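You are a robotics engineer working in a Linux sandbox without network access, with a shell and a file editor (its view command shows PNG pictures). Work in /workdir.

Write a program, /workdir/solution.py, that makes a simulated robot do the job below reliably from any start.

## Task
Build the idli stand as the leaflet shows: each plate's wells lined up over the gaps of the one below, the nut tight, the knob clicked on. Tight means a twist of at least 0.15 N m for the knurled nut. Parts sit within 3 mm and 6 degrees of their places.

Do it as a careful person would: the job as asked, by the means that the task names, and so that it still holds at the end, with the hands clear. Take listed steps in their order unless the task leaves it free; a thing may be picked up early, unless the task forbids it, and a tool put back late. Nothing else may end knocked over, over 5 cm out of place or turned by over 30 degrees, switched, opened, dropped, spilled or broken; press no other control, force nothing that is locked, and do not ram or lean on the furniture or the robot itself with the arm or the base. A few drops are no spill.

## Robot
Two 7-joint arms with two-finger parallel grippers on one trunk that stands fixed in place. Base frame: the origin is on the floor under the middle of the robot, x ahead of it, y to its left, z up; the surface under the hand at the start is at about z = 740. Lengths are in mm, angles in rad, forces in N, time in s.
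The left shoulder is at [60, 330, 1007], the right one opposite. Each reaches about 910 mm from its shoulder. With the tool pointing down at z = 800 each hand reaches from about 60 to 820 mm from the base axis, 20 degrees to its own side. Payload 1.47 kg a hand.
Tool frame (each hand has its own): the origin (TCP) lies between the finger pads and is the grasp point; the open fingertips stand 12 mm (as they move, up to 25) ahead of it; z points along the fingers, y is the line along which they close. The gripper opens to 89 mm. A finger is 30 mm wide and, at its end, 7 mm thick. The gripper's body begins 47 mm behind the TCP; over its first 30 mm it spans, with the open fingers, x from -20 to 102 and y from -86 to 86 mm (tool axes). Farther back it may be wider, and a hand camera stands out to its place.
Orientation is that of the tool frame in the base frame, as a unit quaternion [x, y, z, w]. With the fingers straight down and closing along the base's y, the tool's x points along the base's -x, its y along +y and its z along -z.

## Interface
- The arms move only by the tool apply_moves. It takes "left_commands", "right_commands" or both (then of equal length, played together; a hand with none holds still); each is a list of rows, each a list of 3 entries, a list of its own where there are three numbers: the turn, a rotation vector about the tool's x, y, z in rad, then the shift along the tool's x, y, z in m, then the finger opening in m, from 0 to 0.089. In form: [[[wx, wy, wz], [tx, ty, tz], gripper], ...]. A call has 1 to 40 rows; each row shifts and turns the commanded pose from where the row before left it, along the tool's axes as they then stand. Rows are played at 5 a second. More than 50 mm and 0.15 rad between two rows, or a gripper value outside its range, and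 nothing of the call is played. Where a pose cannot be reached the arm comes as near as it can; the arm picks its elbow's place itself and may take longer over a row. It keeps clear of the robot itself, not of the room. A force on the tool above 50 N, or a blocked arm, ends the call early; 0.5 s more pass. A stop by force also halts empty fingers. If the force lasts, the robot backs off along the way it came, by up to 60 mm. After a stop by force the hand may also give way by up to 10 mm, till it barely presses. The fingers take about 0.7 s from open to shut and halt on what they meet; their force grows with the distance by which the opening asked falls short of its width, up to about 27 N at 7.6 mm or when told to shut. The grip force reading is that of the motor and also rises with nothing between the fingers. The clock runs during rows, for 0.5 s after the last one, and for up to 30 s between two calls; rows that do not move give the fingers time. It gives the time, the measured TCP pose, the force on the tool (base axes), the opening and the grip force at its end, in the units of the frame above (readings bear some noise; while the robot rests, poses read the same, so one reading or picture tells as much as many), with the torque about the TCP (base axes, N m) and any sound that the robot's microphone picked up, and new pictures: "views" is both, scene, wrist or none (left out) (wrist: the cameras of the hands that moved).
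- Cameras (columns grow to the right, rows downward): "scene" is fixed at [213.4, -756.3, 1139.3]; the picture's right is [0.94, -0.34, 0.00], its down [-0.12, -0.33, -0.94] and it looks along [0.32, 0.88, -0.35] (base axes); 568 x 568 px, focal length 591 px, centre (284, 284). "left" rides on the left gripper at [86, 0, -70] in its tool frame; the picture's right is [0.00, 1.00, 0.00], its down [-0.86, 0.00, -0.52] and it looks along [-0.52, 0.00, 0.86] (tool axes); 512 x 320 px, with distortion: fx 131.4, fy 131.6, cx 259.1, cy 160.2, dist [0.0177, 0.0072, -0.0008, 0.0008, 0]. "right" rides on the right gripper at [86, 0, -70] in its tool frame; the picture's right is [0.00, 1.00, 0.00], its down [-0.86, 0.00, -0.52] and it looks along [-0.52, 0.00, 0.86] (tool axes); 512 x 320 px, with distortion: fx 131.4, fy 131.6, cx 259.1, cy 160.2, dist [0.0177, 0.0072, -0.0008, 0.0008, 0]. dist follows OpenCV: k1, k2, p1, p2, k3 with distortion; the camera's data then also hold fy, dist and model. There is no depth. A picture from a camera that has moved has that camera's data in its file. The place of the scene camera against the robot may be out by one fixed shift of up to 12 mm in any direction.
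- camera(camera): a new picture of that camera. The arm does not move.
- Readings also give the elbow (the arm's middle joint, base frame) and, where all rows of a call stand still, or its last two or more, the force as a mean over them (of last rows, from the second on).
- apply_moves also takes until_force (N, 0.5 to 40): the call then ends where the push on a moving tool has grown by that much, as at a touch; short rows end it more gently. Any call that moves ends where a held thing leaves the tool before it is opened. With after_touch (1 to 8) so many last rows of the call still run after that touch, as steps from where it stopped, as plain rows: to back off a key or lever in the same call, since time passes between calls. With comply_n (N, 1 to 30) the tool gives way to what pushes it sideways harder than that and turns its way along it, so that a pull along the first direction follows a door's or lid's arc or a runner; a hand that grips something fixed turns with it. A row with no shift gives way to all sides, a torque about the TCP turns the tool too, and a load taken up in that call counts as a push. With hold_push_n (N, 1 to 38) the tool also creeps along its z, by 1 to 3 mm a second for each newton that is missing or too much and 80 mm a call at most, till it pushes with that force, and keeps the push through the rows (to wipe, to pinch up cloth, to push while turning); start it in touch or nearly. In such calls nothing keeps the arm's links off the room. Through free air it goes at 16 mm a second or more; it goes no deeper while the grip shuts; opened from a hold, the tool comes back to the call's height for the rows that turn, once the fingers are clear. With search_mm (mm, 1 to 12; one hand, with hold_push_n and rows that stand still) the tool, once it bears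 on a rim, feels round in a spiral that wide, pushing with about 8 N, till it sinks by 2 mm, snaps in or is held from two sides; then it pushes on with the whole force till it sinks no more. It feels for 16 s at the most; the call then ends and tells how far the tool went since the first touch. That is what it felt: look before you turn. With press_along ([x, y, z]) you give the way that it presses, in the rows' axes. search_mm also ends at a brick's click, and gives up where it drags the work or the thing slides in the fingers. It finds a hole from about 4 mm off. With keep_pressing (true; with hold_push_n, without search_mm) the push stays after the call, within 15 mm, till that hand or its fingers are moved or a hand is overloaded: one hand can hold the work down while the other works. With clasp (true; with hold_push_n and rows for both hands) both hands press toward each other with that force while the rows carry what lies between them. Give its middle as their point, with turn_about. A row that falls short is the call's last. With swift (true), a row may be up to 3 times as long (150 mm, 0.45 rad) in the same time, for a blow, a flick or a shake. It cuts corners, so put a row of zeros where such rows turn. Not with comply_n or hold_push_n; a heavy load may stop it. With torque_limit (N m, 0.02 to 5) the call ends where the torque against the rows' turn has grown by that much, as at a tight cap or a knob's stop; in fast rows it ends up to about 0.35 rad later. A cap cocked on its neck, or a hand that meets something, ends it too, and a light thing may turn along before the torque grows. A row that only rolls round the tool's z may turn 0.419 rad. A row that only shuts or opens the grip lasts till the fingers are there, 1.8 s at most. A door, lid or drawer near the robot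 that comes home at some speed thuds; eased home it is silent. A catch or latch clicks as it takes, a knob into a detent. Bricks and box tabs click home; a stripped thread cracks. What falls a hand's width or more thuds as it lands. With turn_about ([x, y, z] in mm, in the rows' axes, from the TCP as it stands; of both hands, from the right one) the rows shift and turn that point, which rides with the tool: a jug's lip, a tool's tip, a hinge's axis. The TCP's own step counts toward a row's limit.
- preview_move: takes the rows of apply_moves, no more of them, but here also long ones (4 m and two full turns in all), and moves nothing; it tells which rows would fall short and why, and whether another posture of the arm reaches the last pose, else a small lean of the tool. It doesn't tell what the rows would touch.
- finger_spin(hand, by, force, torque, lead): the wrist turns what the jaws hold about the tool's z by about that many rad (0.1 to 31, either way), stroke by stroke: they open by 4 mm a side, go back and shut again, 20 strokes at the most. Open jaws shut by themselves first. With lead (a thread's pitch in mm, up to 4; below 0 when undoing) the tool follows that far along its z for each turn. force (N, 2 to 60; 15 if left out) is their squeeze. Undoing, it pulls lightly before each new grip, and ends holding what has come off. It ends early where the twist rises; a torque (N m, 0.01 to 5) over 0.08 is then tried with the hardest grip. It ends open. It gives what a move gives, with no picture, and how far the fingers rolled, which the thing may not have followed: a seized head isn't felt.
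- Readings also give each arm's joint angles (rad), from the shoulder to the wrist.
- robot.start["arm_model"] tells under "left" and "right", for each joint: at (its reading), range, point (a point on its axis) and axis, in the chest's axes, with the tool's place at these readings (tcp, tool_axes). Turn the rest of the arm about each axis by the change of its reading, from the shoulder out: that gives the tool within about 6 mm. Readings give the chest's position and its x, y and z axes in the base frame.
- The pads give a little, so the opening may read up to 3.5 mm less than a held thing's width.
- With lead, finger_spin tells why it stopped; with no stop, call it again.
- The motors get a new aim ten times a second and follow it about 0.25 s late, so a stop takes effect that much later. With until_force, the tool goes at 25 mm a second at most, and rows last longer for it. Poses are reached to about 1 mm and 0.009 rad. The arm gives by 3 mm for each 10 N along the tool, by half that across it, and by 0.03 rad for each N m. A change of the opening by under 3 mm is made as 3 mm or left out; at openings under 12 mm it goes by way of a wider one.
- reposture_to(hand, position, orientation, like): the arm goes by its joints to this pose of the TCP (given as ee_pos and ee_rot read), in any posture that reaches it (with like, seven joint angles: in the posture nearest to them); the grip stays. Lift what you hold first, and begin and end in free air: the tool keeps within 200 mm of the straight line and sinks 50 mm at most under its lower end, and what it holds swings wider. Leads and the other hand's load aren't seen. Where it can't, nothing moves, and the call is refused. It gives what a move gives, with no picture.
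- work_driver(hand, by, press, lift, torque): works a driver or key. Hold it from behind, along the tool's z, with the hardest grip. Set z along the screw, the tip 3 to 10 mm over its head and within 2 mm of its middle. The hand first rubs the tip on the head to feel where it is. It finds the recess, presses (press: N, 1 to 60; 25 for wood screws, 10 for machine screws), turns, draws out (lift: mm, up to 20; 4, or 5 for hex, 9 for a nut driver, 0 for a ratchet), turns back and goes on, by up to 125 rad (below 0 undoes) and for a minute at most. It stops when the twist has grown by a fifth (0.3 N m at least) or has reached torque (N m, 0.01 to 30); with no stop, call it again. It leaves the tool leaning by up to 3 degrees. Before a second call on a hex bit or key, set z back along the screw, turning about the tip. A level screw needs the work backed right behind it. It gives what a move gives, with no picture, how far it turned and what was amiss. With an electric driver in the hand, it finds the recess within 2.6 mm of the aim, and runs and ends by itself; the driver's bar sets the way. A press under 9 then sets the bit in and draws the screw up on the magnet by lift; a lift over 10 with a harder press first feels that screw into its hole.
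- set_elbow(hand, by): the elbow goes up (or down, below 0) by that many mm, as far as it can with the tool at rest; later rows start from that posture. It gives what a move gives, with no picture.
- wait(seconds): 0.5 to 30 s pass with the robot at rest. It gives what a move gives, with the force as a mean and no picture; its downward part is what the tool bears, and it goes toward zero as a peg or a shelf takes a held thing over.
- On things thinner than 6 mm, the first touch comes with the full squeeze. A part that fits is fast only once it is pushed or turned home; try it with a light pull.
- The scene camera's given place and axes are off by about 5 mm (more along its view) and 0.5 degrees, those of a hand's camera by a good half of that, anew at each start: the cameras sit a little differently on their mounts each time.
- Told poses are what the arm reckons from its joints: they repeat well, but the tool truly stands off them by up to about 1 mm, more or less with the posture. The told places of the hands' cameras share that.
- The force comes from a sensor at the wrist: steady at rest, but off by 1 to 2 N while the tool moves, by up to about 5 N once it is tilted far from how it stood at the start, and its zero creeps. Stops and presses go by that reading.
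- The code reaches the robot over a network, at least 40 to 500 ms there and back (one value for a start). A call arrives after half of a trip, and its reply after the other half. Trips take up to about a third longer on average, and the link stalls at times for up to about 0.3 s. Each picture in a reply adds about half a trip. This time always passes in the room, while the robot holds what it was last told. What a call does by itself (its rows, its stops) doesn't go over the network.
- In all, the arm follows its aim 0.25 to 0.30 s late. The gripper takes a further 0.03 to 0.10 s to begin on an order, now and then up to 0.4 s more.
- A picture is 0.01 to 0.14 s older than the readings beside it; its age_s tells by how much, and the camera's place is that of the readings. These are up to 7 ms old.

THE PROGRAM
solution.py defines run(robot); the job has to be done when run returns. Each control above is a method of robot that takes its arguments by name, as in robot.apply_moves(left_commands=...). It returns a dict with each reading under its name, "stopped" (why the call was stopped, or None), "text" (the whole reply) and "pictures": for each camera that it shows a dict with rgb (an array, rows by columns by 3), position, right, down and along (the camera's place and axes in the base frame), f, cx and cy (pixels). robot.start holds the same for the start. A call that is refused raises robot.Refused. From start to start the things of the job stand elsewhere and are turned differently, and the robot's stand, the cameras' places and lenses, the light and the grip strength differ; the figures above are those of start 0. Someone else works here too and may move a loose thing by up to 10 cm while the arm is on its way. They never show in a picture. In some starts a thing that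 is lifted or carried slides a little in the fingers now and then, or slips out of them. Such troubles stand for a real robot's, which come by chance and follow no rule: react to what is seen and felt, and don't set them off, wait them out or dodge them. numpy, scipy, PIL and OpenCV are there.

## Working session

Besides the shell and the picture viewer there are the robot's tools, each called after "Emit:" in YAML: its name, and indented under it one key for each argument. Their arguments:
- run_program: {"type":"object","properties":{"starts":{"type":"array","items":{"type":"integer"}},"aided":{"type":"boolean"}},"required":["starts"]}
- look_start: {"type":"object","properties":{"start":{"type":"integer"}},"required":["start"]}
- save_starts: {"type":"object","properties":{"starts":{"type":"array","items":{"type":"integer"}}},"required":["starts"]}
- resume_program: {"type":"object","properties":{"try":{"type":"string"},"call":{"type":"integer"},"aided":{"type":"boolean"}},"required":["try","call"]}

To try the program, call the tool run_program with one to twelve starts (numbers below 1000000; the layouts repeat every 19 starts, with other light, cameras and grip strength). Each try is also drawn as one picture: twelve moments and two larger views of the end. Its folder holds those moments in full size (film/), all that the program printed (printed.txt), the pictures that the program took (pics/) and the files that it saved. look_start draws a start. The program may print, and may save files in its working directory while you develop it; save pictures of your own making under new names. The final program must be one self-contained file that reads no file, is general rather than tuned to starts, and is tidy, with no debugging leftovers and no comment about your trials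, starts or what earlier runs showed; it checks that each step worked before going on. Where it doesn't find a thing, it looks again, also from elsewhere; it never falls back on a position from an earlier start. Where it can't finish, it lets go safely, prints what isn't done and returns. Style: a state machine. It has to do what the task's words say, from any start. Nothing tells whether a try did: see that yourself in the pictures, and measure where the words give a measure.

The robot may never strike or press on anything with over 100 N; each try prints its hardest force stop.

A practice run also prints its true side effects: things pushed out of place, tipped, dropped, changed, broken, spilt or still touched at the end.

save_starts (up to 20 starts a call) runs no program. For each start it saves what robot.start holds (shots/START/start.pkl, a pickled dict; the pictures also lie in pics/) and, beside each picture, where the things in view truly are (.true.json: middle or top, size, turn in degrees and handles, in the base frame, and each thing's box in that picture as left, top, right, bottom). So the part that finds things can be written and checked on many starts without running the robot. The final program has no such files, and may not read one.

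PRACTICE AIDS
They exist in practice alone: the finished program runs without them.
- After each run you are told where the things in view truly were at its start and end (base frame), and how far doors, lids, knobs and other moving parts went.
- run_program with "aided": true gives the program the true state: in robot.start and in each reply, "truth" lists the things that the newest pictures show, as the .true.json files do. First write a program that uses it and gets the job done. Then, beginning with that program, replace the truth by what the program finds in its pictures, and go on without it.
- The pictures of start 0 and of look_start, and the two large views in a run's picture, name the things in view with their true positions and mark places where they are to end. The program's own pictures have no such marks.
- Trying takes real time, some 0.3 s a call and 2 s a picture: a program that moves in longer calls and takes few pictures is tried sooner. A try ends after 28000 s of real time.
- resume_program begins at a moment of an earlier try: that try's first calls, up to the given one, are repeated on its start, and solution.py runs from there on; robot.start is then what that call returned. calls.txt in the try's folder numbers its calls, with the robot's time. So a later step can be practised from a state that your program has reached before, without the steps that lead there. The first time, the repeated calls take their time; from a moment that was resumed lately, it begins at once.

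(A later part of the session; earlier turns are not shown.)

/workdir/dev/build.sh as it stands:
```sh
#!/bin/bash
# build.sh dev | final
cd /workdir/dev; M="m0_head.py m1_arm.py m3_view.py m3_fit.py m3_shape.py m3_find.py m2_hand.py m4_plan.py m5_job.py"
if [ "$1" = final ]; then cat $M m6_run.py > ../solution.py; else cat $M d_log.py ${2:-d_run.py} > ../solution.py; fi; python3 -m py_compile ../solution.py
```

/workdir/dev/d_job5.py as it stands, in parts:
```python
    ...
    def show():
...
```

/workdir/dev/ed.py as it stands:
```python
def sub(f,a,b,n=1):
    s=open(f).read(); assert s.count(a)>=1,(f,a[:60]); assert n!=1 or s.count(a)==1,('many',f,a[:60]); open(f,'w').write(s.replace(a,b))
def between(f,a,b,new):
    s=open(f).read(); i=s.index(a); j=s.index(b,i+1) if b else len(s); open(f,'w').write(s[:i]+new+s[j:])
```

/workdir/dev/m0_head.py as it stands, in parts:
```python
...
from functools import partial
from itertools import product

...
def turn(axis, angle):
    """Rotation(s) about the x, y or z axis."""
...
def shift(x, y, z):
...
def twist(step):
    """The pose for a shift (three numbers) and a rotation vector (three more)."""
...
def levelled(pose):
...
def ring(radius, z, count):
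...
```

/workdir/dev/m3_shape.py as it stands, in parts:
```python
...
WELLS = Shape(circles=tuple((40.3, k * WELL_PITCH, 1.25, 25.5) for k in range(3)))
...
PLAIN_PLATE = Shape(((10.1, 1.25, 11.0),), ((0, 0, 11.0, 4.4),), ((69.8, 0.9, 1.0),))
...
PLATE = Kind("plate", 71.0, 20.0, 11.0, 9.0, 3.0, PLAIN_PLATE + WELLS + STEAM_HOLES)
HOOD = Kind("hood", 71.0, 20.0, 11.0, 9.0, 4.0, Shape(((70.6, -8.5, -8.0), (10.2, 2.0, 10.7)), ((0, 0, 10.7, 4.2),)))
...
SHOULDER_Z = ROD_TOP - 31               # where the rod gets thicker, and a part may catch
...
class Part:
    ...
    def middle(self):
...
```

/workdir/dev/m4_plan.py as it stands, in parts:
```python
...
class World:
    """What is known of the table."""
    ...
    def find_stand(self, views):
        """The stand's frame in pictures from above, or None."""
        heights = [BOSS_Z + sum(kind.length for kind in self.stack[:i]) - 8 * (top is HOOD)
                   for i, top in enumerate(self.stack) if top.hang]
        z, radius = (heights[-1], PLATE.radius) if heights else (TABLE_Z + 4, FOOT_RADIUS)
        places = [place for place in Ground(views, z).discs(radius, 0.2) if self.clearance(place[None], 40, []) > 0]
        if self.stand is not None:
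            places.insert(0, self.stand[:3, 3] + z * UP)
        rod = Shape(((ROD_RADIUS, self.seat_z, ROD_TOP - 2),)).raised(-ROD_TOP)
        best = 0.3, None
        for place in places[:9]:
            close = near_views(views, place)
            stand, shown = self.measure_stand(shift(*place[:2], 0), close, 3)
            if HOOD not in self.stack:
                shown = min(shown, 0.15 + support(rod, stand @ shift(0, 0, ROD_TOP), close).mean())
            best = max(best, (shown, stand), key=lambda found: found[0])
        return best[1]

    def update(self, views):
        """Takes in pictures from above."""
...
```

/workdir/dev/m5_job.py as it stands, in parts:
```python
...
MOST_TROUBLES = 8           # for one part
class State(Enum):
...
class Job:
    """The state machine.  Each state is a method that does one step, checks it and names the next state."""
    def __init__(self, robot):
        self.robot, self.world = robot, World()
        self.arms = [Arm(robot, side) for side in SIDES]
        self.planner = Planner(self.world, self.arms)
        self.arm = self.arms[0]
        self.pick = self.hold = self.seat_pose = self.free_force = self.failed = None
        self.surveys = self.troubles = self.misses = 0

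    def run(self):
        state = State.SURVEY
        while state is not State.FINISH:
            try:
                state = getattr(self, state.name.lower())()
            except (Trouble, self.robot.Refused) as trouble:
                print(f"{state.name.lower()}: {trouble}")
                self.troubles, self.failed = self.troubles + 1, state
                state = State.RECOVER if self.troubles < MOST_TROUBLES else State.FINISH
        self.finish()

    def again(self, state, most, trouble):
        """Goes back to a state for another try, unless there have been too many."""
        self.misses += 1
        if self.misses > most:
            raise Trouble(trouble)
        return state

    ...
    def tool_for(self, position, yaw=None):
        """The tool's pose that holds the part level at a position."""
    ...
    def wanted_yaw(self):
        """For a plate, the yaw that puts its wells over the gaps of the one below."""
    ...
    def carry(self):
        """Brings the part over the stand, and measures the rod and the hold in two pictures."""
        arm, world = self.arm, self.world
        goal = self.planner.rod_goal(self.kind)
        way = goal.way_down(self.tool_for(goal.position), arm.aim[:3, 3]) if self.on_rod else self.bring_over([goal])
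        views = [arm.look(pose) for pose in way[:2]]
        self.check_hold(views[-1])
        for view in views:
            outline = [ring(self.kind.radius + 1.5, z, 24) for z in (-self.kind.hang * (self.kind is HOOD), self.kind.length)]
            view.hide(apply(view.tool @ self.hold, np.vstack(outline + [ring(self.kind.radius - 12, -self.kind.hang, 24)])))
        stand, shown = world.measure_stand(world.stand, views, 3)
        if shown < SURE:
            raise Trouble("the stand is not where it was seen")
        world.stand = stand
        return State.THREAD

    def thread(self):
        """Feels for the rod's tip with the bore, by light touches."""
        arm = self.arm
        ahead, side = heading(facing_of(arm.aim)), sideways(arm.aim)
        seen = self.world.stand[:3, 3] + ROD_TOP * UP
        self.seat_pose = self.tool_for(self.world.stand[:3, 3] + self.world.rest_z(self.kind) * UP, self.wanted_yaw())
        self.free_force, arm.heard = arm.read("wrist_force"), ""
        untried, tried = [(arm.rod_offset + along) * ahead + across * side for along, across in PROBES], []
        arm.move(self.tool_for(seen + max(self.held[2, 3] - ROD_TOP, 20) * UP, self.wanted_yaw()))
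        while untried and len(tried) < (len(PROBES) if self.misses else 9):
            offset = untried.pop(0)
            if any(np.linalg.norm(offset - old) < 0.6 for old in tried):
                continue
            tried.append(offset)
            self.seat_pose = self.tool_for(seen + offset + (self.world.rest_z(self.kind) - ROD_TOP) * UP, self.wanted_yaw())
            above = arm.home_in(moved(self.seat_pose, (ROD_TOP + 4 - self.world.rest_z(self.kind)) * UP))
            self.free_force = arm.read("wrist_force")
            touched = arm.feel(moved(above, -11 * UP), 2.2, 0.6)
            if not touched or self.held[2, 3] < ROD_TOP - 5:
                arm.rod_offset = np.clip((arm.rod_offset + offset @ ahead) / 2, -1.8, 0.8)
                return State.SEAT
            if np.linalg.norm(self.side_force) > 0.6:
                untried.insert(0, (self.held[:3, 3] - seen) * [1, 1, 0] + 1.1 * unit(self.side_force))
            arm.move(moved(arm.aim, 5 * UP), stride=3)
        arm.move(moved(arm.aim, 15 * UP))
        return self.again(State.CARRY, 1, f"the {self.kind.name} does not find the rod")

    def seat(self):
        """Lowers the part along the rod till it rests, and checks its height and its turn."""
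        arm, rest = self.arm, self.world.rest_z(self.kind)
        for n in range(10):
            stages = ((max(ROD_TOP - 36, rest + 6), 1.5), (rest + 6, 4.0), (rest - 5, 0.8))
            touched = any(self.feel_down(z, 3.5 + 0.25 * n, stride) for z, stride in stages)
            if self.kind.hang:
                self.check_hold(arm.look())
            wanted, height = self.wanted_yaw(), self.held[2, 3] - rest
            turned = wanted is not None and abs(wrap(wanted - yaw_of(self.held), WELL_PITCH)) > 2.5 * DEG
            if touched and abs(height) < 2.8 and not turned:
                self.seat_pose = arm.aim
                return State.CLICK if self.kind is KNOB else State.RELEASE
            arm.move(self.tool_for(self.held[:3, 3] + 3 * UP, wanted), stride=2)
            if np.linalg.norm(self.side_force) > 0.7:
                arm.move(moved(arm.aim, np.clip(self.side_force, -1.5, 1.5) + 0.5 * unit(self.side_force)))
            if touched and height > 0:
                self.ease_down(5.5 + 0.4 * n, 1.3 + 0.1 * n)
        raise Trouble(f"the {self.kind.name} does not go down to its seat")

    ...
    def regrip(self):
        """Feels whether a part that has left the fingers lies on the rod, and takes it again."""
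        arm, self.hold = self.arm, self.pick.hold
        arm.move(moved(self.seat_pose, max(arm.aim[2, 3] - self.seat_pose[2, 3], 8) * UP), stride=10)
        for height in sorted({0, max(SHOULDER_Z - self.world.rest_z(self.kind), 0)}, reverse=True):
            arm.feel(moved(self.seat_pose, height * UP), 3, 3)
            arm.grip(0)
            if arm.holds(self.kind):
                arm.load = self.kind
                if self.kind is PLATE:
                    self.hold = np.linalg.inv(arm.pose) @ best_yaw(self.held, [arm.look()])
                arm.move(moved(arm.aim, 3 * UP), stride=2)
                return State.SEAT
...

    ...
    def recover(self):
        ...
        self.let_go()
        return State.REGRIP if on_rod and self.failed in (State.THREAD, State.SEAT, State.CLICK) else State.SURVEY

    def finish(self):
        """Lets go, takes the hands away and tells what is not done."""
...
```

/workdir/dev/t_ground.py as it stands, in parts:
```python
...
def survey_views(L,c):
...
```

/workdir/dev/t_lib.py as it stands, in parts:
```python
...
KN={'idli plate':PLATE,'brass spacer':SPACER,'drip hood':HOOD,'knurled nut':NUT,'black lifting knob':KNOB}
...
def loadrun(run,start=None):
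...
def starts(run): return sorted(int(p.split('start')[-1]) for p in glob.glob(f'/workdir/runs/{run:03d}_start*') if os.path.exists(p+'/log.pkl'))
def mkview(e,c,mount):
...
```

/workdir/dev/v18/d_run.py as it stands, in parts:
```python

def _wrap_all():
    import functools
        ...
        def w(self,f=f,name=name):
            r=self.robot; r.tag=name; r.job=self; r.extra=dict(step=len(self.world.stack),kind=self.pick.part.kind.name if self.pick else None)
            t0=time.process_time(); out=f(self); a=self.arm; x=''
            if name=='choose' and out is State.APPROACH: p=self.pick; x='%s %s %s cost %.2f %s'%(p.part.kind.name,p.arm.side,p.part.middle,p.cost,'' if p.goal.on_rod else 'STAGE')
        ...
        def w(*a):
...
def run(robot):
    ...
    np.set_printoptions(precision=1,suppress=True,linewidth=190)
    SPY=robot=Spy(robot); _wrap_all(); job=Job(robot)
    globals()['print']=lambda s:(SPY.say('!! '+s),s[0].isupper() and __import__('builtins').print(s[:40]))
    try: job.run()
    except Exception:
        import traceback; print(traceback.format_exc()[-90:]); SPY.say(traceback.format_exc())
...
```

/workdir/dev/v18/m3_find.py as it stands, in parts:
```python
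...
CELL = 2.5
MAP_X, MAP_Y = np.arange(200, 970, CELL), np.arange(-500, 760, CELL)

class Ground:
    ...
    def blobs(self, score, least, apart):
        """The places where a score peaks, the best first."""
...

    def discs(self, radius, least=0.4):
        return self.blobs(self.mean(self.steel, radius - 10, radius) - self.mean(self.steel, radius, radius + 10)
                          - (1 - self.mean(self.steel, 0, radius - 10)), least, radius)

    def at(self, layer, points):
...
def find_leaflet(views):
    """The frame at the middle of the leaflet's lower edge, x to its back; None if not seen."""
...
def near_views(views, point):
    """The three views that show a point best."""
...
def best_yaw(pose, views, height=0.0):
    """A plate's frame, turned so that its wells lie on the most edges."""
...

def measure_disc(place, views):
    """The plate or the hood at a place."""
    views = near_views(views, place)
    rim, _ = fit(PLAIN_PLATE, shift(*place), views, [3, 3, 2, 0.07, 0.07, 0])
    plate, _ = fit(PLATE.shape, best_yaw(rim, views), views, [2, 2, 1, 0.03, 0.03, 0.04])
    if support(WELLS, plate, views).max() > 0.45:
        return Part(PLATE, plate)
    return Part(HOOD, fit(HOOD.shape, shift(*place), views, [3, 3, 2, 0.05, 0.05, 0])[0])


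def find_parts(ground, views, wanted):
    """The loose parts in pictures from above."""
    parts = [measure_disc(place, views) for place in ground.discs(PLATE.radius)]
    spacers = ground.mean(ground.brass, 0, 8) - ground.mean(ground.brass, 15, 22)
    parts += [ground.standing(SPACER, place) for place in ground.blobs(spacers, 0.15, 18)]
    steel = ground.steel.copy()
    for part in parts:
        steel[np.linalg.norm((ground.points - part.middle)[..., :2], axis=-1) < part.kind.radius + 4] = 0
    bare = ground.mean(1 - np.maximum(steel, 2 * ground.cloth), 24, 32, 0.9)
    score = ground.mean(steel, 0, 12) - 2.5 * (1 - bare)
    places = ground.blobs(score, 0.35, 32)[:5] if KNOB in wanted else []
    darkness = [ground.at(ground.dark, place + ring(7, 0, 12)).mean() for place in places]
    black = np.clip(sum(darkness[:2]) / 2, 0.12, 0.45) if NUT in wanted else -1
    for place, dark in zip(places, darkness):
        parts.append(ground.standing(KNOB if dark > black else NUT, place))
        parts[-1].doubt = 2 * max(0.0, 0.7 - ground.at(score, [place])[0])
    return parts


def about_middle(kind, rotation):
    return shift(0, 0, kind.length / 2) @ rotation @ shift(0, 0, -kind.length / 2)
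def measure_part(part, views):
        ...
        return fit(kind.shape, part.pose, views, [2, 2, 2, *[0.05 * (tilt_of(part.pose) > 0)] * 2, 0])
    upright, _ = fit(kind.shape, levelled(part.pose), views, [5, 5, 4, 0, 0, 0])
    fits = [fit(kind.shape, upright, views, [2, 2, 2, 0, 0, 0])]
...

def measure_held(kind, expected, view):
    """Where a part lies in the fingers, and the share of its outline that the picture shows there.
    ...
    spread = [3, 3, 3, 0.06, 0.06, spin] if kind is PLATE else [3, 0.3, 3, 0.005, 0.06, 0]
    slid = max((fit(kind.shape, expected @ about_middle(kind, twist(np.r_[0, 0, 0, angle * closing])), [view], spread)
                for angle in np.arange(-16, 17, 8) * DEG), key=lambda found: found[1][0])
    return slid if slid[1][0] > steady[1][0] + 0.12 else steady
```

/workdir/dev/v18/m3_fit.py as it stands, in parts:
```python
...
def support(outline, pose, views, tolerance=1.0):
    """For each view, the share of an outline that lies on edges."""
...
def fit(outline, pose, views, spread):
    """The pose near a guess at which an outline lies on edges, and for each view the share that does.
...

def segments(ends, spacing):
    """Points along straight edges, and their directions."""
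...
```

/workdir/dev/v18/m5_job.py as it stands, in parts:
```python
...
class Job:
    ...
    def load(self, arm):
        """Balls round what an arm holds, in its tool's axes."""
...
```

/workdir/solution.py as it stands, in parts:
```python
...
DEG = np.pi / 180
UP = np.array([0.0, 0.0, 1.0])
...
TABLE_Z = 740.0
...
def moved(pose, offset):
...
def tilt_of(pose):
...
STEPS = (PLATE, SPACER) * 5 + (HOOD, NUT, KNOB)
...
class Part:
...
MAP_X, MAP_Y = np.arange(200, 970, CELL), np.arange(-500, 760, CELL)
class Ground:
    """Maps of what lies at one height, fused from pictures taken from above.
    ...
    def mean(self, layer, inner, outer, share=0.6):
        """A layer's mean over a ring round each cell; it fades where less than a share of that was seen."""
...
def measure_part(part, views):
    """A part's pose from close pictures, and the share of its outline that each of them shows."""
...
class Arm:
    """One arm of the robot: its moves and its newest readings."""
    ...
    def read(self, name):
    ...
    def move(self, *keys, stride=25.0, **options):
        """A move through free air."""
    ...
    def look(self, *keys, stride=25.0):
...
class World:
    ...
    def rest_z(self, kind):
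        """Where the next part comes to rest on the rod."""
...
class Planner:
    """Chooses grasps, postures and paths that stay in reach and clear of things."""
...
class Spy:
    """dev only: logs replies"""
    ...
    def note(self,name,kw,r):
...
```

```bash
cd /workdir/dev; python3 - <<'EOF'
from ed import *
f='m5_job.py'
sub(f,'''        self.seat_pose = self.tool_for(self.world.stand[:3, 3] + self.world.rest_z(self.kind) * UP, self.wanted_yaw())
        self.free_force, arm.heard = arm.read("wrist_force"), ""
''','')
sub(f,'''        views = [arm.look(pose) for pose in way[:2]]
''','''        self.seat_pose = way[-1]
        views = [arm.look(pose) for pose in way[:2]]
        self.free_force, arm.heard = arm.read("wrist_force"), ""
''')
sub(f,'''State.REGRIP if on_rod and self.failed in (State.THREAD, State.SEAT, State.CLICK) else''','''State.REGRIP if on_rod else''')
sub(f,'''        arm.move(moved(self.seat_pose, max(arm.aim[2, 3] - self.seat_pose[2, 3], 8) * UP), stride=10)
        for height in sorted({0, max(SHOULDER_Z - self.world.rest_z(self.kind), 0)}, reverse=True):
''','''        above, caught = max(arm.aim[2, 3] - self.seat_pose[2, 3], 8), SHOULDER_Z - self.world.rest_z(self.kind)
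        arm.move(moved(self.seat_pose, above * UP), stride=10)
        for height in (caught, 0) if 0 < caught < above + 3 else (0,):
''')
sub(f,'abs(height) < 2.8 and','abs(height) < (2.8 if self.kind.hang else 4.5) and')
sub(f,'''            if touched and height > 0:''','''            if touched and height > 2.8:''')
f='d_run.py'
sub(f,'''            t0=time.process_time(); out=f(self)''','''            r.log[-1].setdefault('snap',(name,freeze(self)))
            t0=time.process_time(); out=f(self)''')
sub(f,'''def _wrap_all():''','''import io, zlib, base64
RESUME=None
INJECT={}
def freeze(job):
    names={id(v):k for k,v in globals().items() if isinstance(v,(Kind,type)) and k[0].isupper() and k not in('Enum','Rotation') or k=='MOUNT'}
    class P(pickle.Pickler):
        def persistent_id(s,o):
            if o is job.robot: return '@robot'
            if isinstance(o,State): return '@S'+o.name
            if isinstance(o,dict) and 'clock' in o: return '@reply'
            if isinstance(o,Ground): return ('@G',np.packbits(o.floor>TABLE_Z).tobytes())
            return names.get(id(o))
    b=io.BytesIO(); P(b).dump(job.__dict__); return zlib.compress(b.getvalue())
def thaw(data,robot):
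    class U(pickle.Unpickler):
        def persistent_load(s,p):
            if p=='@robot': return robot
            if p=='@reply': return dict(robot.start)
            if p[0]=='@G':
                g=Ground.__new__(Ground); g.floor=TABLE_Z+9.0*np.unpackbits(np.frombuffer(p[1],np.uint8))[:len(MAP_X)*len(MAP_Y)].reshape(len(MAP_X),-1); return g
            return State[p[2:]] if p[:2]=='@S' else globals()[p]
    job=Job.__new__(Job); job.__dict__=U(io.BytesIO(zlib.decompress(data))).load(); return job
def _wrap_all():''')
sub(f,'''    SPY=robot=Spy(robot); _wrap_all(); job=Job(robot)
''','''    SPY=robot=Spy(robot); _wrap_all()
    if RESUME: job=thaw(base64.b64decode(RESUME[1]),robot); job.state=State[RESUME[0].upper()]; robot.n=RESUME[2]
    else: job=Job(robot)
''')
sub(f,'''(n for n in ''','') if False else None
f='m5_job.py'
between(f,'''    def run(self):''','''    def again''','''    def run(self):
        while self.state is not State.FINISH:
            try:
                self.state = getattr(self, self.state.name.lower())()
            except (Trouble, self.robot.Refused) as trouble:
                print(f"{self.state.name.lower()}: {trouble}")
                self.troubles, self.failed = self.troubles + 1, self.state
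                self.state = State.RECOVER if self.troubles < MOST_TROUBLES else State.FINISH
        self.finish()

''')
sub(f,'''        self.arm = self.arms[0]
''','''        self.state, self.arm = State.SURVEY, self.arms[0]
''')
EOF
cat > resume.py <<'EOF'
# resume.py run start call : builds solution.py to go on from the last state change at or before that call
import sys,glob,pickle,base64,os
run,st,c=map(int,sys.argv[1:4]); L=pickle.load(open(glob.glob(f'/workdir/runs/{run:03d}_start{st}/log.pkl')[0],'rb'))
e=[e for e in L if e['call']<=c and 'snap' in e][-1]
os.system('./build.sh dev'); open('../solution.py','a').write('\nRESUME=%r\n'%((e['snap'][0],base64.b64encode(e['snap'][1]).decode(),e['call']),))
print('resume at call',e['call'],e['snap'][0],'t',e['clock'])
EOF
cat > t_small.py <<'EOF'
# refits all first close looks at small parts of some runs and compares with the truth
from t_lib import *
bad=0;n=0;t0=time.time()
for run in map(int,sys.argv[1:]):
  for st in starts(run):
    L=loadrun(run,st); M=L[0]['mounts']; prev=None
    for i,e in enumerate(L):
      for f in e.get('fits',[]):
        if f[0]!='part' or e['extra']['kind'] in('plate','hood') or tilt_of(f[1])>0 or not L[i-1].get('pictures') or L[i-2].get('pictures') and L[i-2]['tag']=='approach': continue
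        kind={k.name:k for k in STEPS}[e['extra']['kind']]; V=[mkview(x,list(x['pictures'])[0],M[list(x['pictures'])[0]]) for x in L[i-1:i+1]]
        ts=[t for x in L[i-1:i+1] for t in x.get('truth') or [] if KN.get(t['name']) is kind]
        if not ts: continue
        t=min(ts,key=lambda t:np.linalg.norm(t['centre']-f[1][:3,3]))
        P,sh=measure_part(Part(kind,f[1]),V); d=Part(kind,P).middle-t['centre']; tl=tilt_of(P)/DEG; tt=min(t['tilt'],180-t['tilt']); n+=1
        if np.linalg.norm(d+[0,0,1])>2.5 or abs(min(tl,180-tl)-tt)>6 or sh.mean()<.55 or tt>30: print(run,st,e['call'],kind.name,'guess',(Part(kind,f[1]).middle-t['centre']).round(),'err',d.round(1),'tilt %.0f/%d'%(tl,t['tilt']),(100*sh).round())
print(n,'fits %.1fs each'%((time.time()-t0)/n))
EOF
python3 t_small.py 18
```

```text
18 79 136 spacer guess [-0.  1.  0.] err [ 1.6  2.3 -1.3] tilt 0/0 [84. 82.]
18 79 410 spacer guess [ 242. -293.  -36.] err [ 242.4 -292.6  -36.5] tilt 0/0 [0. 0.]
18 81 318 spacer guess [-0.  1. -8.] err [ 0.4 -0.9 -6. ] tilt 46/0 [68. 65.]
18 82 107 spacer guess [-1. -1.  0.] err [-0.3  2.6 -1.6] tilt 0/0 [80. 79.]
18 82 243 spacer guess [-1. -3.  0.] err [ 0.8 -2.8 -0.3] tilt 0/0 [83. 81.]
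18 82 351 spacer guess [ 2. -2. -4.] err [ 0.5 -2.7  0.1] tilt 0/0 [82. 83.]
18 82 420 nut guess [-2. -2.  0.] err [-0.6 -2.2  0.6] tilt 0/0 [68. 64.]
18 89 49 spacer guess [-1.  0.  0.] err [ 0.7 -2.5 -1.4] tilt 0/0 [77. 80.]
18 89 221 spacer guess [ 1. -0. -2.] err [ 1.4 -2.  -2.5] tilt 15/16 [77. 82.]
18 92 197 spacer guess [0. 0. 0.] err [-0.3 -1.9  0.6] tilt 0/0 [79. 85.]
18 93 342 spacer guess [ 1. -0. -2.] err [-0.9  1.6 -0.7] tilt 85/90 [79. 78.]
18 93 379 spacer guess [ 0. -1. -2.] err [-1.2  1.3 -0.5] tilt 92/90 [76. 75.]
18 93 415 spacer guess [-1.  1. -2.] err [ 5.  -4.  -4.6] tilt 84/90 [57. 75.]
18 93 448 spacer guess [ 1. -0. -2.] err [ 1.4 -1.  -1. ] tilt 90/90 [79. 70.]
18 93 485 spacer guess [ 0. -1. -2.] err [ 3.8 -0.9 -9.3] tilt 40/90 [46. 73.]
18 93 513 spacer guess [-1.  1. -2.] err [ 5.2 -4.  -4.1] tilt 95/90 [55. 74.]
18 93 545 spacer guess [ 1. -0. -2.] err [ 1.4 -0.9 -1.1] tilt 90/90 [78. 71.]
18 93 578 spacer guess [ 0. -1. -2.] err [ 1.7 -1.  -1.5] tilt 90/90 [79. 67.]
77 fits 1.3s each
```

```bash
cd /workdir/dev; grep -A14 "^\[9 t.* c33[0-9].*choose\|^\[9 t.* c34[0-2].*choose" ../runs/018_start93/trace.txt | grep -v "stand " | cut -c1-120 | head -16; python3 t_part.py 18 93 342 18 93 379 18 81 318 18 93 485; python3 t_show.py 18 93 338 350 | cut -c1-140
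```

```text
[9 t742 c336 cpu1] choose spacer left [548.7 555.6 746.5] cost 0.05 
     part [548.2 551.3 747.7] tilt 85 [79. 78.]
[9 t755 c342 cpu1] approach 
[9 t755 c342 cpu1] choose spacer left [547.1 557.6 748.3] cost 0.31 
     part [548.2 551.3 747.7] tilt 85 [0. 0.]
!! approach: the spacer is not where it was seen
[9 t769 c348 cpu0] recover 
[9 t815 c373 cpu2] survey [433.3 111.2] h(497,-156) s(548,555) k(544,-281) n(717,-166)
[9 t815 c373 cpu1] choose spacer left [548.1 555.  746.5] cost 0.05 
     part [548.5 551.1 748.8] tilt 92 [76. 75.]
[9 t830 c379 cpu1] approach 
[9 t830 c379 cpu1] choose spacer left [546.8 557.3 748.5] cost 1.01 
     part [548.5 551.1 748.8] tilt 92 [0. 0.]
!! approach: the spacer is not where it was seen
[9 t847 c386 cpu0] recover 
338 approa apply {'left': 4} [487.7, 143.7, 1004.0] F [-0.4, 1.0, -1.3] o 34.6 0.1   
339 approa repos {} [515.3, 342.8, 987.2] F [-0.1, 0.4, -0.6] o 34.6 0.0   
340 approa repos {} [515.7, 532.0, 1030.2] F [-0.6, 0.7, -0.5] o 34.6 0.0   
341 approa apply {'left': 11, 'views': 'wrist'} [515.7, 532.0, 851.8] F [-0.7, 0.3, -0.3] o 34.6 0.0   
342 approa apply {'left': 6, 'views': 'wrist'} [585.0, 571.6, 851.8] F [-0.5, 0.1, -0.4] o 34.6 0.1   
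343 approa apply {'left': 6} [597.6, 551.0, 884.1] F [-0.7, 0.8, -0.6] o 34.6 0.1   
344 approa apply {'left': 8} [597.0, 551.0, 1030.3] F [-0.6, 0.5, -0.4] o 34.6 0.0   
345 approa repos {} [515.1, 553.7, 981.7] F [-0.1, 0.4, -0.9] o 34.6 0.1   
346 approa repos {} [504.9, 564.8, 1029.9] F [-0.7, 0.5, -1.0] o 34.6 0.0   
347 approa apply {'left': 11, 'views': 'wrist'} [505.0, 564.7, 848.8] F [-0.5, 0.8, -0.9] o 34.6 0.0   
348 approa apply {'left': 6, 'views': 'wrist'} [583.8, 578.1, 848.9] F [-0.5, 0.6, -0.8] o 34.6 0.0   
349 survey apply {'left': 6} [578.9, 607.6, 875.6] F [-0.3, 0.6, -1.1] o 34.6 0.1   
350 survey apply {'left': 9} [578.6, 607.5, 1030.3] F [-0.4, 0.5, -0.9] o 34.6 0.0   
```

View /tmp/m.png

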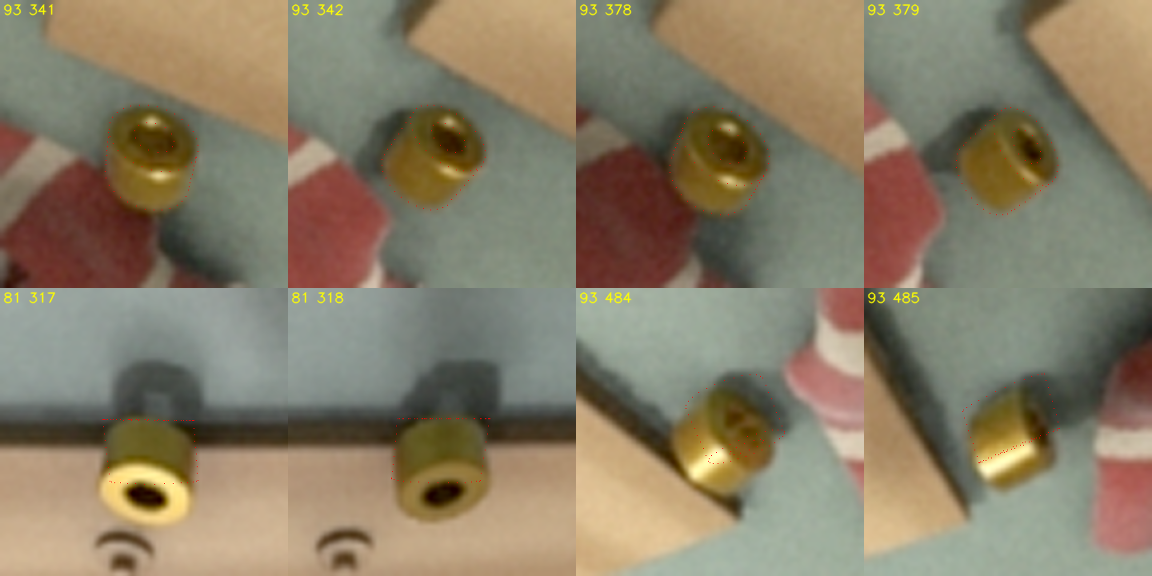

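```bash
cd /workdir/dev; python3 - <<'EOF'
from ed import *
f='m3_find.py'
between(f,'''    upright, _ = fit(kind.shape, levelled''','''def measure_held''','''    upright, _ = best_fit(fit(kind.shape, moved(levelled(part.pose), offset), views, [4, 4, 3, 0, 0, 0])
                          for offset in np.vstack([np.outer((0, -9, 9), UP), ring(10, 0, 4)]))
    upright = fit(kind.shape, upright, views, [2, 2, 2, 0, 0, 0])
    tips = [turn("z", way) @ turn("y", tilt * DEG) for tilt, count in ((16, 6), (40, 8), (65, 10), (90, 12))
            for way in np.arange(count) * 2 * np.pi / count]
    fits = [fit(kind.shape, upright[0] @ about_middle(kind, tip), views, [3, 3, 3, 0.12, 0.12, 0]) for tip in tips]
    fits.sort(key=lambda found: -found[1].mean())
    pose, shown = best_fit(fits[:1] + [fit(kind.shape, pose, views, [2, 2, 2, 0.15, 0.15, 0]) for pose, _ in fits[:5]])
    return (pose, shown) if tilt_of(pose) > 8 * DEG and shown.mean() > upright[1].mean() + 0.03 else upright


''')
sub(f,'''    slid = max((fit(kind.shape, expected @ about_middle(kind, twist(np.r_[0, 0, 0, angle * closing])), [view], spread)
                for angle in np.arange(-16, 17, 8) * DEG), key=lambda found: found[1][0])
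''','''    slid = best_fit(fit(kind.shape, expected @ about_middle(kind, twist(np.r_[0, 0, 0, angle * closing])), [view], spread)
                    for angle in np.arange(-16, 17, 8) * DEG)
''')
sub('m3_fit.py','''def segments(''','''def best_fit(fits):
    return max(fits, key=lambda found: found[1].mean())


def segments(''')
EOF
cat > t_disc.py <<'EOF'
# disc candidates in the surveys of some runs, against the truth
from t_ground import *
for run in map(int,sys.argv[1:]):
  for st in starts(run):
    L=loadrun(run,st); seen=set()
    for i,e in enumerate(L):
      if e['tag']=='survey' and L[i-1]['tag']!='survey':
        V,last=survey_views(L,i)
        if len(V)<4: continue
        T={}
        for v in V:
            for t in v.e.get('truth') or []:
                if t['name'] in KN or 'foot' in t['name']: T[(t['name'],tuple(np.round(np.array(t['centre'])/8)))]=t
        foot=np.array([t for t in T.values() if 'foot' in t['name']][0]['centre'])
        D=[t for t in T.values() if t['name'] in('idli plate','drip hood') and np.hypot(*(t['centre']-foot)[:2])>8]
        key=tuple(sorted(tuple(np.round(np.array(t['centre'])/20)) for t in D))
        if key in seen: continue
        seen.add(key); w=World(); w.stack=list(STEPS[:e['extra']['step']]); w.nut_tight=len(w.stack)>11; w.stand=shift(*foot[:2],0); w.leaflet=find_leaflet(survey_views(L,1)[0]); w.update(V); out=''
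        P=[p for p in w.parts if p.kind.hang]
        for t in D:
            near=[p for p in P if p.kind is KN[t['name']] and np.hypot(*(p.middle-t['centre'])[:2])<10]
            if not near: out+=' MISS%s/%d'%(t['centre'],t['tilt']); continue
            p=near[0]; P.remove(p); d=p.middle-t['centre']-[0,0,4.5]
            if np.linalg.norm(d)>5 or abs(tilt_of(p.pose)/DEG-t['tilt'])>4 or t['tilt']>5 or p.doubt: out+=' %s d%s t%.0f/%d q%.1f'%(t['centre'][:2],d.round(),tilt_of(p.pose)/DEG,t['tilt'],p.doubt)
        print(st,e['call'],len(D),out,*['EXTRA %s%s q%.1f'%(p.kind.name,p.middle.round(),p.doubt) for p in P],'' if w.stand is not None else 'NOSTAND')
EOF
python3 - <<'EOF'
from ed import *
f='m3_find.py'
sub(f,'''    def discs(self, radius, least=0.4):
        return self.blobs(self.mean(self.steel, radius - 10, radius) - self.mean(self.steel, radius, radius + 10)
                          - (1 - self.mean(self.steel, 0, radius - 10)), least, radius)
''','''    def discs(self, radius):
        return self.blobs(self.mean(self.steel, radius - 10, radius) - self.mean(self.steel, radius, radius + 10)
                          - (1 - self.mean(self.steel, 0, radius - 10)), 0.18, 30)
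''')
between(f,'def measure_disc','''    spacers = ground''','''def measure_disc(place, views):
    """The plate or the hood at a place, and the share of its outline that the pictures show."""
    views = near_views(views, place)
    starts = [shift(*place)] + [shift(*place + 10 * UP) @ turn("z", way) @ turn("y", 0.2) for way in FOUR_WAYS]
    rim, _ = best_fit(fit(PLAIN_PLATE, start, views, [3, 3, 3, 0.07, 0.07, 0]) for start in starts)
    plate, shown = fit(PLATE.shape, best_yaw(rim, views), views, [2, 2, 1, 0.03, 0.03, 0.04])
    if support(WELLS, plate, views).max() > 0.45:
        return Part(PLATE, plate), shown.mean()
    hood, shown = fit(HOOD.shape, shift(*place), views, [3, 3, 2, 0.05, 0.05, 0])
    return Part(HOOD, hood), shown.mean()


def find_discs(ground, views):
    """The plates and the hood; one that lies under another is to be left till later."""
    discs = []
    for disc, shown in sorted((measure_disc(place, views) for place in ground.discs(PLATE.radius)[:12]),
                              key=lambda found: -found[1]):
        if shown > 0.3 and all(np.linalg.norm((disc.middle - other.middle)[:2]) > 15 for other in discs):
            disc.doubt = 3 * max(0.0, 0.5 - shown)
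            discs.append(disc)
    for one, other in combinations(discs, 2):
        if np.linalg.norm((one.middle - other.middle)[:2]) < 2 * PLATE.radius - 12:
            min(one, other, key=lambda disc: disc.middle[2] + 30 * tilt_of(disc.pose)).doubt += 1.5
    return discs


def find_parts(ground, views, wanted):
    """The loose parts in pictures from above."""
    parts = find_discs(ground, views)
''')
sub(f,'''MAP_X, MAP_Y =''','''FOUR_WAYS = np.arange(4) * 90 * DEG
MAP_X, MAP_Y =''')
sub('m0_head.py','import product','import combinations, product')
sub('m4_plan.py','.discs(radius, 0.2)','.discs(radius)')
EOF
(python3 t_small.py 18 > /tmp/o2 2>&1 &) ; time python3 t_disc.py 18; cat /tmp/o2
```

```text
77 1 6  
77 404 0  
79 1 6  
79 102 5  
79 385 1  
81 1 6  [355.0, 547.0] d[-0. -1. -1.] t6/7 q0.0 [604.0, 441.0] d[-1. -1.  0.] t10/7 q0.0 
81 82 5  [355.0, 547.0] d[ 0. -0. -1.] t7/7 q0.0 [604.0, 441.0] d[-1. -1. -4.] t7/7 q0.0 
82 1 6  
84 1 6  [493.0, -69.0] d[-0.  0. -5.] t1/0 q0.0 
85 1 6  
85 30 6  [393.0, 239.0] d[ 1.  0. -6.] t0/0 q0.0 [547.0, 325.0] d[ 1.  0. -5.] t1/0 q1.5 [573.0, 388.0] d[ 0.  1. -2.] t9/10 q0.0 
85 239 3  [547.0, 325.0] d[-1.  3.  5.] t15/0 q1.5 [573.0, 388.0] d[ 1.  1. -1.] t14/10 q0.0 
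86 1 6  [697.0, 275.0] d[-2. -1. -2.] t6/0 q0.0 
86 118 5  
86 175 4  MISS[500.0, 374.0, 759.0]/0 [697.0, 275.0] d[-2. -1. -3.] t5/0 q0.0 EXTRA hood[669.  14. 762.] q0.3 
87 1 6  
88 1 6  [346.0, 203.0] d[-0. -1. -2.] t8/7 q0.0 [547.0, 375.0] d[ 0. -0. -6.] t2/0 q0.0 
89 1 6  
89 271 2  
92 1 6  [347.0, 209.0] d[ 2. -2. -2.] t9/9 q0.0 [637.0, 424.0] d[ 2. -1. -2.] t8/8 q0.0 
92 30 6  [347.0, 209.0] d[ 1. -2. -1.] t10/9 q0.0 [637.0, 424.0] d[ 2. -1. -3.] t8/8 q0.0 [612.0, 197.0] d[ 1. -3. -4.] t18/161 q0.0 
92 59 6  [347.0, 209.0] d[ 1. -1. -3.] t9/9 q0.0 [637.0, 424.0] d[ 2. -0. -3.] t7/8 q0.0 [612.0, 197.0] d[-0. -2. -1.] t18/161 q0.0 
92 150 5  [459.0, 185.0] d[ 1. -1. -5.] t9/11 q0.0 [637.0, 424.0] d[ 1. -1. -2.] t7/8 q0.0 [610.0, 197.0] d[ 3. -3. -6.] t14/163 q0.0 
92 232 4  [458.0, 186.0] d[ 0. -1. -3.] t14/14 q0.0 MISS[608.0, 152.0, 781.0]/27 [596.0, 201.0] d[ 3. -2.  1.] t5/170 q1.5 EXTRA hood[581. 176. 763.] q1.9 
92 267 4  [454.0, 197.0] d[ 0. -1. -4.] t9/9 q0.0 MISS[608.0, 152.0, 781.0]/27 [596.0, 200.0] d[ 1. -1. 14.] t8/170 q0.0 EXTRA hood[623. 210. 763.] q1.9 
92 302 4  MISS[608.0, 152.0, 781.0]/27 [596.0, 200.0] d[2. 6. 8.] t12/170 q1.5 EXTRA plate[625. 207. 770.] q0.2 EXTRA hood[578. 170. 764.] q3.5 
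92 556 3  MISS[610.0, 147.0, 782.0]/24 [596.0, 200.0] d[ 3. -1. -0.] t7/171 q3.0 EXTRA hood[627. 200. 760.] q1.8 EXTRA hood[584. 179. 763.] q0.5 
92 638 3  MISS[611.0, 146.0, 781.0]/23 [596.0, 200.0] d[ 0. -3.  8.] t15/171 q0.0 EXTRA hood[620. 203. 762.] q3.3 EXTRA hood[577. 170. 760.] q2.0 
93 1 6  
93 212 3  
93 349 1  
18 79 136 spacer guess [-0.  1.  0.] err [ 1.6  2.3 -1.3] tilt 0/0 [84. 82.]
18 79 410 spacer guess [ 242. -293.  -36.] err [ 248.2 -321.3  -36.4] tilt 88/0 [29.  2.]
18 82 107 spacer guess [-1. -1.  0.] err [-0.4  2.6 -1.6] tilt 0/0 [80. 80.]
18 82 243 spacer guess [-1. -3.  0.] err [ 0.8 -2.8 -0.3] tilt 0/0 [83. 81.]
18 82 351 spacer guess [ 2. -2. -4.] err [ 0.5 -2.7  0.1] tilt 0/0 [82. 83.]
18 82 420 nut guess [-2. -2.  0.] err [-0.6 -2.2  0.6] tilt 0/0 [68. 64.]
18 89 49 spacer guess [-1.  0.  0.] err [ 0.7 -2.5 -1.4] tilt 0/0 [77. 80.]
18 89 221 spacer guess [ 1. -0. -2.] err [ 1.5 -2.1 -2.4] tilt 16/16 [77. 83.]
18 92 197 spacer guess [0. 0. 0.] err [-0.3 -1.9  0.6] tilt 0/0 [79. 85.]
18 93 342 spacer guess [ 1. -0. -2.] err [-0.9  1.6 -0.6] tilt 84/90 [80. 78.]
18 93 379 spacer guess [ 0. -1. -2.] err [-0.9  0.9 -0.3] tilt 85/90 [78. 74.]
18 93 415 spacer guess [-1.  1. -2.] err [ 1.9 -1.3 -1.4] tilt 91/90 [77. 70.]
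18 93 448 spacer guess [ 1. -0. -2.] err [ 1.4 -1.1 -1.2] tilt 90/90 [79. 69.]
18 93 485 spacer guess [ 0. -1. -2.] err [ 1.2 -0.9 -0.9] tilt 89/90 [76. 68.]
18 93 513 spacer guess [-1.  1. -2.] err [ 1.6 -1.2 -0.9] tilt 91/90 [79. 73.]
18 93 545 spacer guess [ 1. -0. -2.] err [ 1.4 -1.  -1.2] tilt 90/90 [79. 70.]
18 93 578 spacer guess [ 0. -1. -2.] err [ 1.5 -0.8 -1.3] tilt 90/90 [80. 67.]
77 fits 4.0s each
real	5m37.977s
user	5m10.999s
sys	0m1.046s
```

```bash
cd /workdir/dev; python3 - <<'EOF'
from ed import *
f='m3_find.py'
sub(f,'''    starts = [shift(*place)] + [shift(*place + 10 * UP) @ turn("z", way) @ turn("y", 0.2) for way in FOUR_WAYS]
    rim, _ = best_fit(fit(PLAIN_PLATE, start, views, [3, 3, 3, 0.07, 0.07, 0]) for start in starts)
''','''    spread = [3, 3, 2, 0.07, 0.07, 0]
    rim, shown = fit(PLAIN_PLATE, shift(*place), views, spread)
    for way in np.arange(4) * 90 * DEG:
        tipped = fit(PLAIN_PLATE, shift(*place + 10 * UP) @ turn("z", way) @ turn("y", 0.2), views, spread)
        rim, shown = tipped if tipped[1].mean() > shown.mean() + 0.04 else (rim, shown)
''')
sub(f,'FOUR_WAYS = np.arange(4) * 90 * DEG\n','')
f='d_run.py'
sub(f,'''            r.log[-1].setdefault('snap',''','''            if len(self.world.stack)>=UPTO and name=='choose': return State.FINISH
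            r.log[-1].setdefault('snap',''')
sub(f,'INJECT={}','INJECT={}\nUPTO=99')
EOF
./build.sh dev; echo "UPTO=2" >> ../solution.py
```

```text
(no output)
```

Emit:
run_program:
  starts: [79]
  aided: true

```text
start 79: the program ran to its end; ended at 245 s after 99 calls; force stops 0; side effects: none; picture: runs/019_start79/film.png
truly, at the start (base frame, mm): idli stand foot middle [633.0, 64.0, 832.0], turned 90.0 degrees; idli plate middle [543.0, 411.0, 759.0], turned 100.0 degrees; brass spacer middle [714.0, 465.0, 755.0], turned -105.0 degrees; idli plate middle [543.0, 239.0, 759.0], turned 165.0 degrees; brass spacer middle [690.0, 184.0, 757.0], turned 35.0 degrees; idli plate middle [697.0, 325.0, 759.0], turned 130.0 degrees; brass spacer middle [745.0, 200.0, 759.0], turned 90.0 degrees; idli plate middle [542.0, -124.0, 759.0], turned -170.0 degrees; brass spacer middle [881.0, -223.0, 746.0], turned -89.0 degrees; idli plate middle [543.0, -296.0, 759.0], turned 115.0 degrees; brass spacer middle [683.0, -317.0, 755.0], turned -149.0 degrees; drip hood middle [697.0, -210.0, 759.0], turned 90.0 degrees; knurled nut middle [744.0, -85.0, 755.0], turned 90.0 degrees; black lifting knob middle [745.0, -335.0, 764.0], turned 90.0 degrees; hood board middle [620.0, -210.0, 749.0], turned -90.0 degrees; plate board middle [620.0, 325.0, 749.0], turned -90.0 degrees
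truly, at the end (base frame, mm): idli stand foot middle [633.0, 65.0, 832.0], turned 90.0 degrees; idli plate middle [543.0, 411.0, 759.0], turned 100.0 degrees; brass spacer middle [714.0, 465.0, 755.0], turned -105.0 degrees; idli plate middle [634.0, 64.0, 767.0], turned 165.0 degrees; brass spacer middle [690.0, 184.0, 757.0], turned 35.0 degrees; idli plate middle [697.0, 325.0, 759.0], turned 130.0 degrees; brass spacer middle [633.0, 65.0, 784.0], turned 96.0 degrees; idli plate middle [542.0, -124.0, 759.0], turned -170.0 degrees; brass spacer middle [881.0, -223.0, 746.0], turned -89.0 degrees; idli plate middle [543.0, -296.0, 759.0], turned 115.0 degrees; brass spacer middle [683.0, -317.0, 755.0], turned -149.0 degrees; drip hood middle [697.0, -210.0, 759.0], turned 90.0 degrees; knurled nut middle [744.0, -85.0, 755.0], turned 90.0 degrees; black lifting knob middle [745.0, -335.0, 764.0], turned 90.0 degrees; plate board middle [620.0, 325.0, 749.0], turned -90.0 degrees
Not done: plate (step 3), spacer (step 4
```

```bash
cd /workdir/dev; grep -v "stand \[.* yaw 0.0 [1-4]" ../runs/019_start79/trace.txt | cut -c1-110
```

```text
     stand [633.1  64.4] yaw 0.0 68
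[0 t29 c17 cpu6] survey [633.1  64.4] p(543,-124) p(543,239) h(695,-210) p(543,-297) p(543,411) p(697,325) s(7
[0 t29 c17 cpu3] choose plate right [543.4 239.  761.6] cost 0.85 
     part [542.6 240.9 757.2] tilt 0 [70. 61.]
     part [542.6 240.9 757.2] tilt 0 [70. 61. 62.]
[0 t56 c25 cpu1] approach 
     held [ 0.  0. -0.] 0.1 deg [59.]
[0 t66 c30 cpu0] grasp open 20.8
     held [ 0.   0.  -0.1] 0.1 deg [63.]
     stand [633.2  66.4] yaw 0.0 67
[0 t74 c33 cpu1] carry 
     feel True [633.7  66.1 916.6] dF [-0.9 -0.6  0.6]
[0 t87 c38 cpu0] thread [633.7  66.1 916.6] 
     feel False [633.5  65.9 888.7] dF [ 1.4  0.6 -0.5]
     feel False [633.5  66.2 772.8] dF [-0.5 -0.2  0.1]
     feel True [633.7  65.8 765.2] dF [0.1 0.1 0.8]
     held [0.  0.  0.2] 0.1 deg [64.]
[0 t103 c42 cpu0] seat [633.7  65.8 765.4] 
     stand [633.4  65.4] yaw 15.1 63
[1 t108 c44 cpu0] release 
[1 t108 c44 cpu4] choose spacer left [689.7 185.  755.5] cost 0.51 
     part [690.4 185.2 750.5] tilt 15 [80. 82.]
[1 t138 c56 cpu2] approach 
[1 t138 c56 cpu3] choose spacer left [744.7 200.1 755.5] cost 0.51 
     part [745.8 199.1 752.2] tilt 0 [83. 81.]
     part [745.8 199.  752.3] tilt 0 [83. 80. 83.]
[1 t157 c62 cpu2] approach 
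     held [-0.   0.  -0.1] 0.0 deg [72.]
[1 t166 c67 cpu0] grasp open 18.9
     held [0.  0.  0.1] 0.0 deg [68.]
     stand [634.2  63.1] yaw 15.2 76
[1 t174 c70 cpu1] carry 
     feel True [633.4  63.4 921. ] dF [ 0.2 -0.5  0.3]
     feel True [633.7  63.6 922.4] dF [ 1.  -1.   0.6]
     feel False [635.   62.2 916.9] dF [-0.1  0.3 -0.2]
[1 t206 c85 cpu0] thread [635.   62.2 916.9] 
     feel True [634.6  62.5 892.5] dF [ 0.1 -0.2  0.1]
     feel False [634.1  62.5 888.3] dF [-0.2  0.  -0.3]
     feel False [633.6  63.3 782. ] dF [ 0.1 -0.1  0.3]
     feel True [633.9  63.5 776.6] dF [0.6 0.  1. ]
[1 t232 c93 cpu0] seat [633.9  63.5 776.6] 
     stand [633.9  63.7] yaw 14.8 69
[2 t236 c95 cpu0] release 
!! Not done: plate (step 3), spacer (step 4), plate (step 5), spacer (step 6), plate (step 7), spacer (step 8)
[2 t244 c99 cpu0] finish 
```

```bash
cd /workdir/dev; ./build.sh dev
```

```text
(no output)
```

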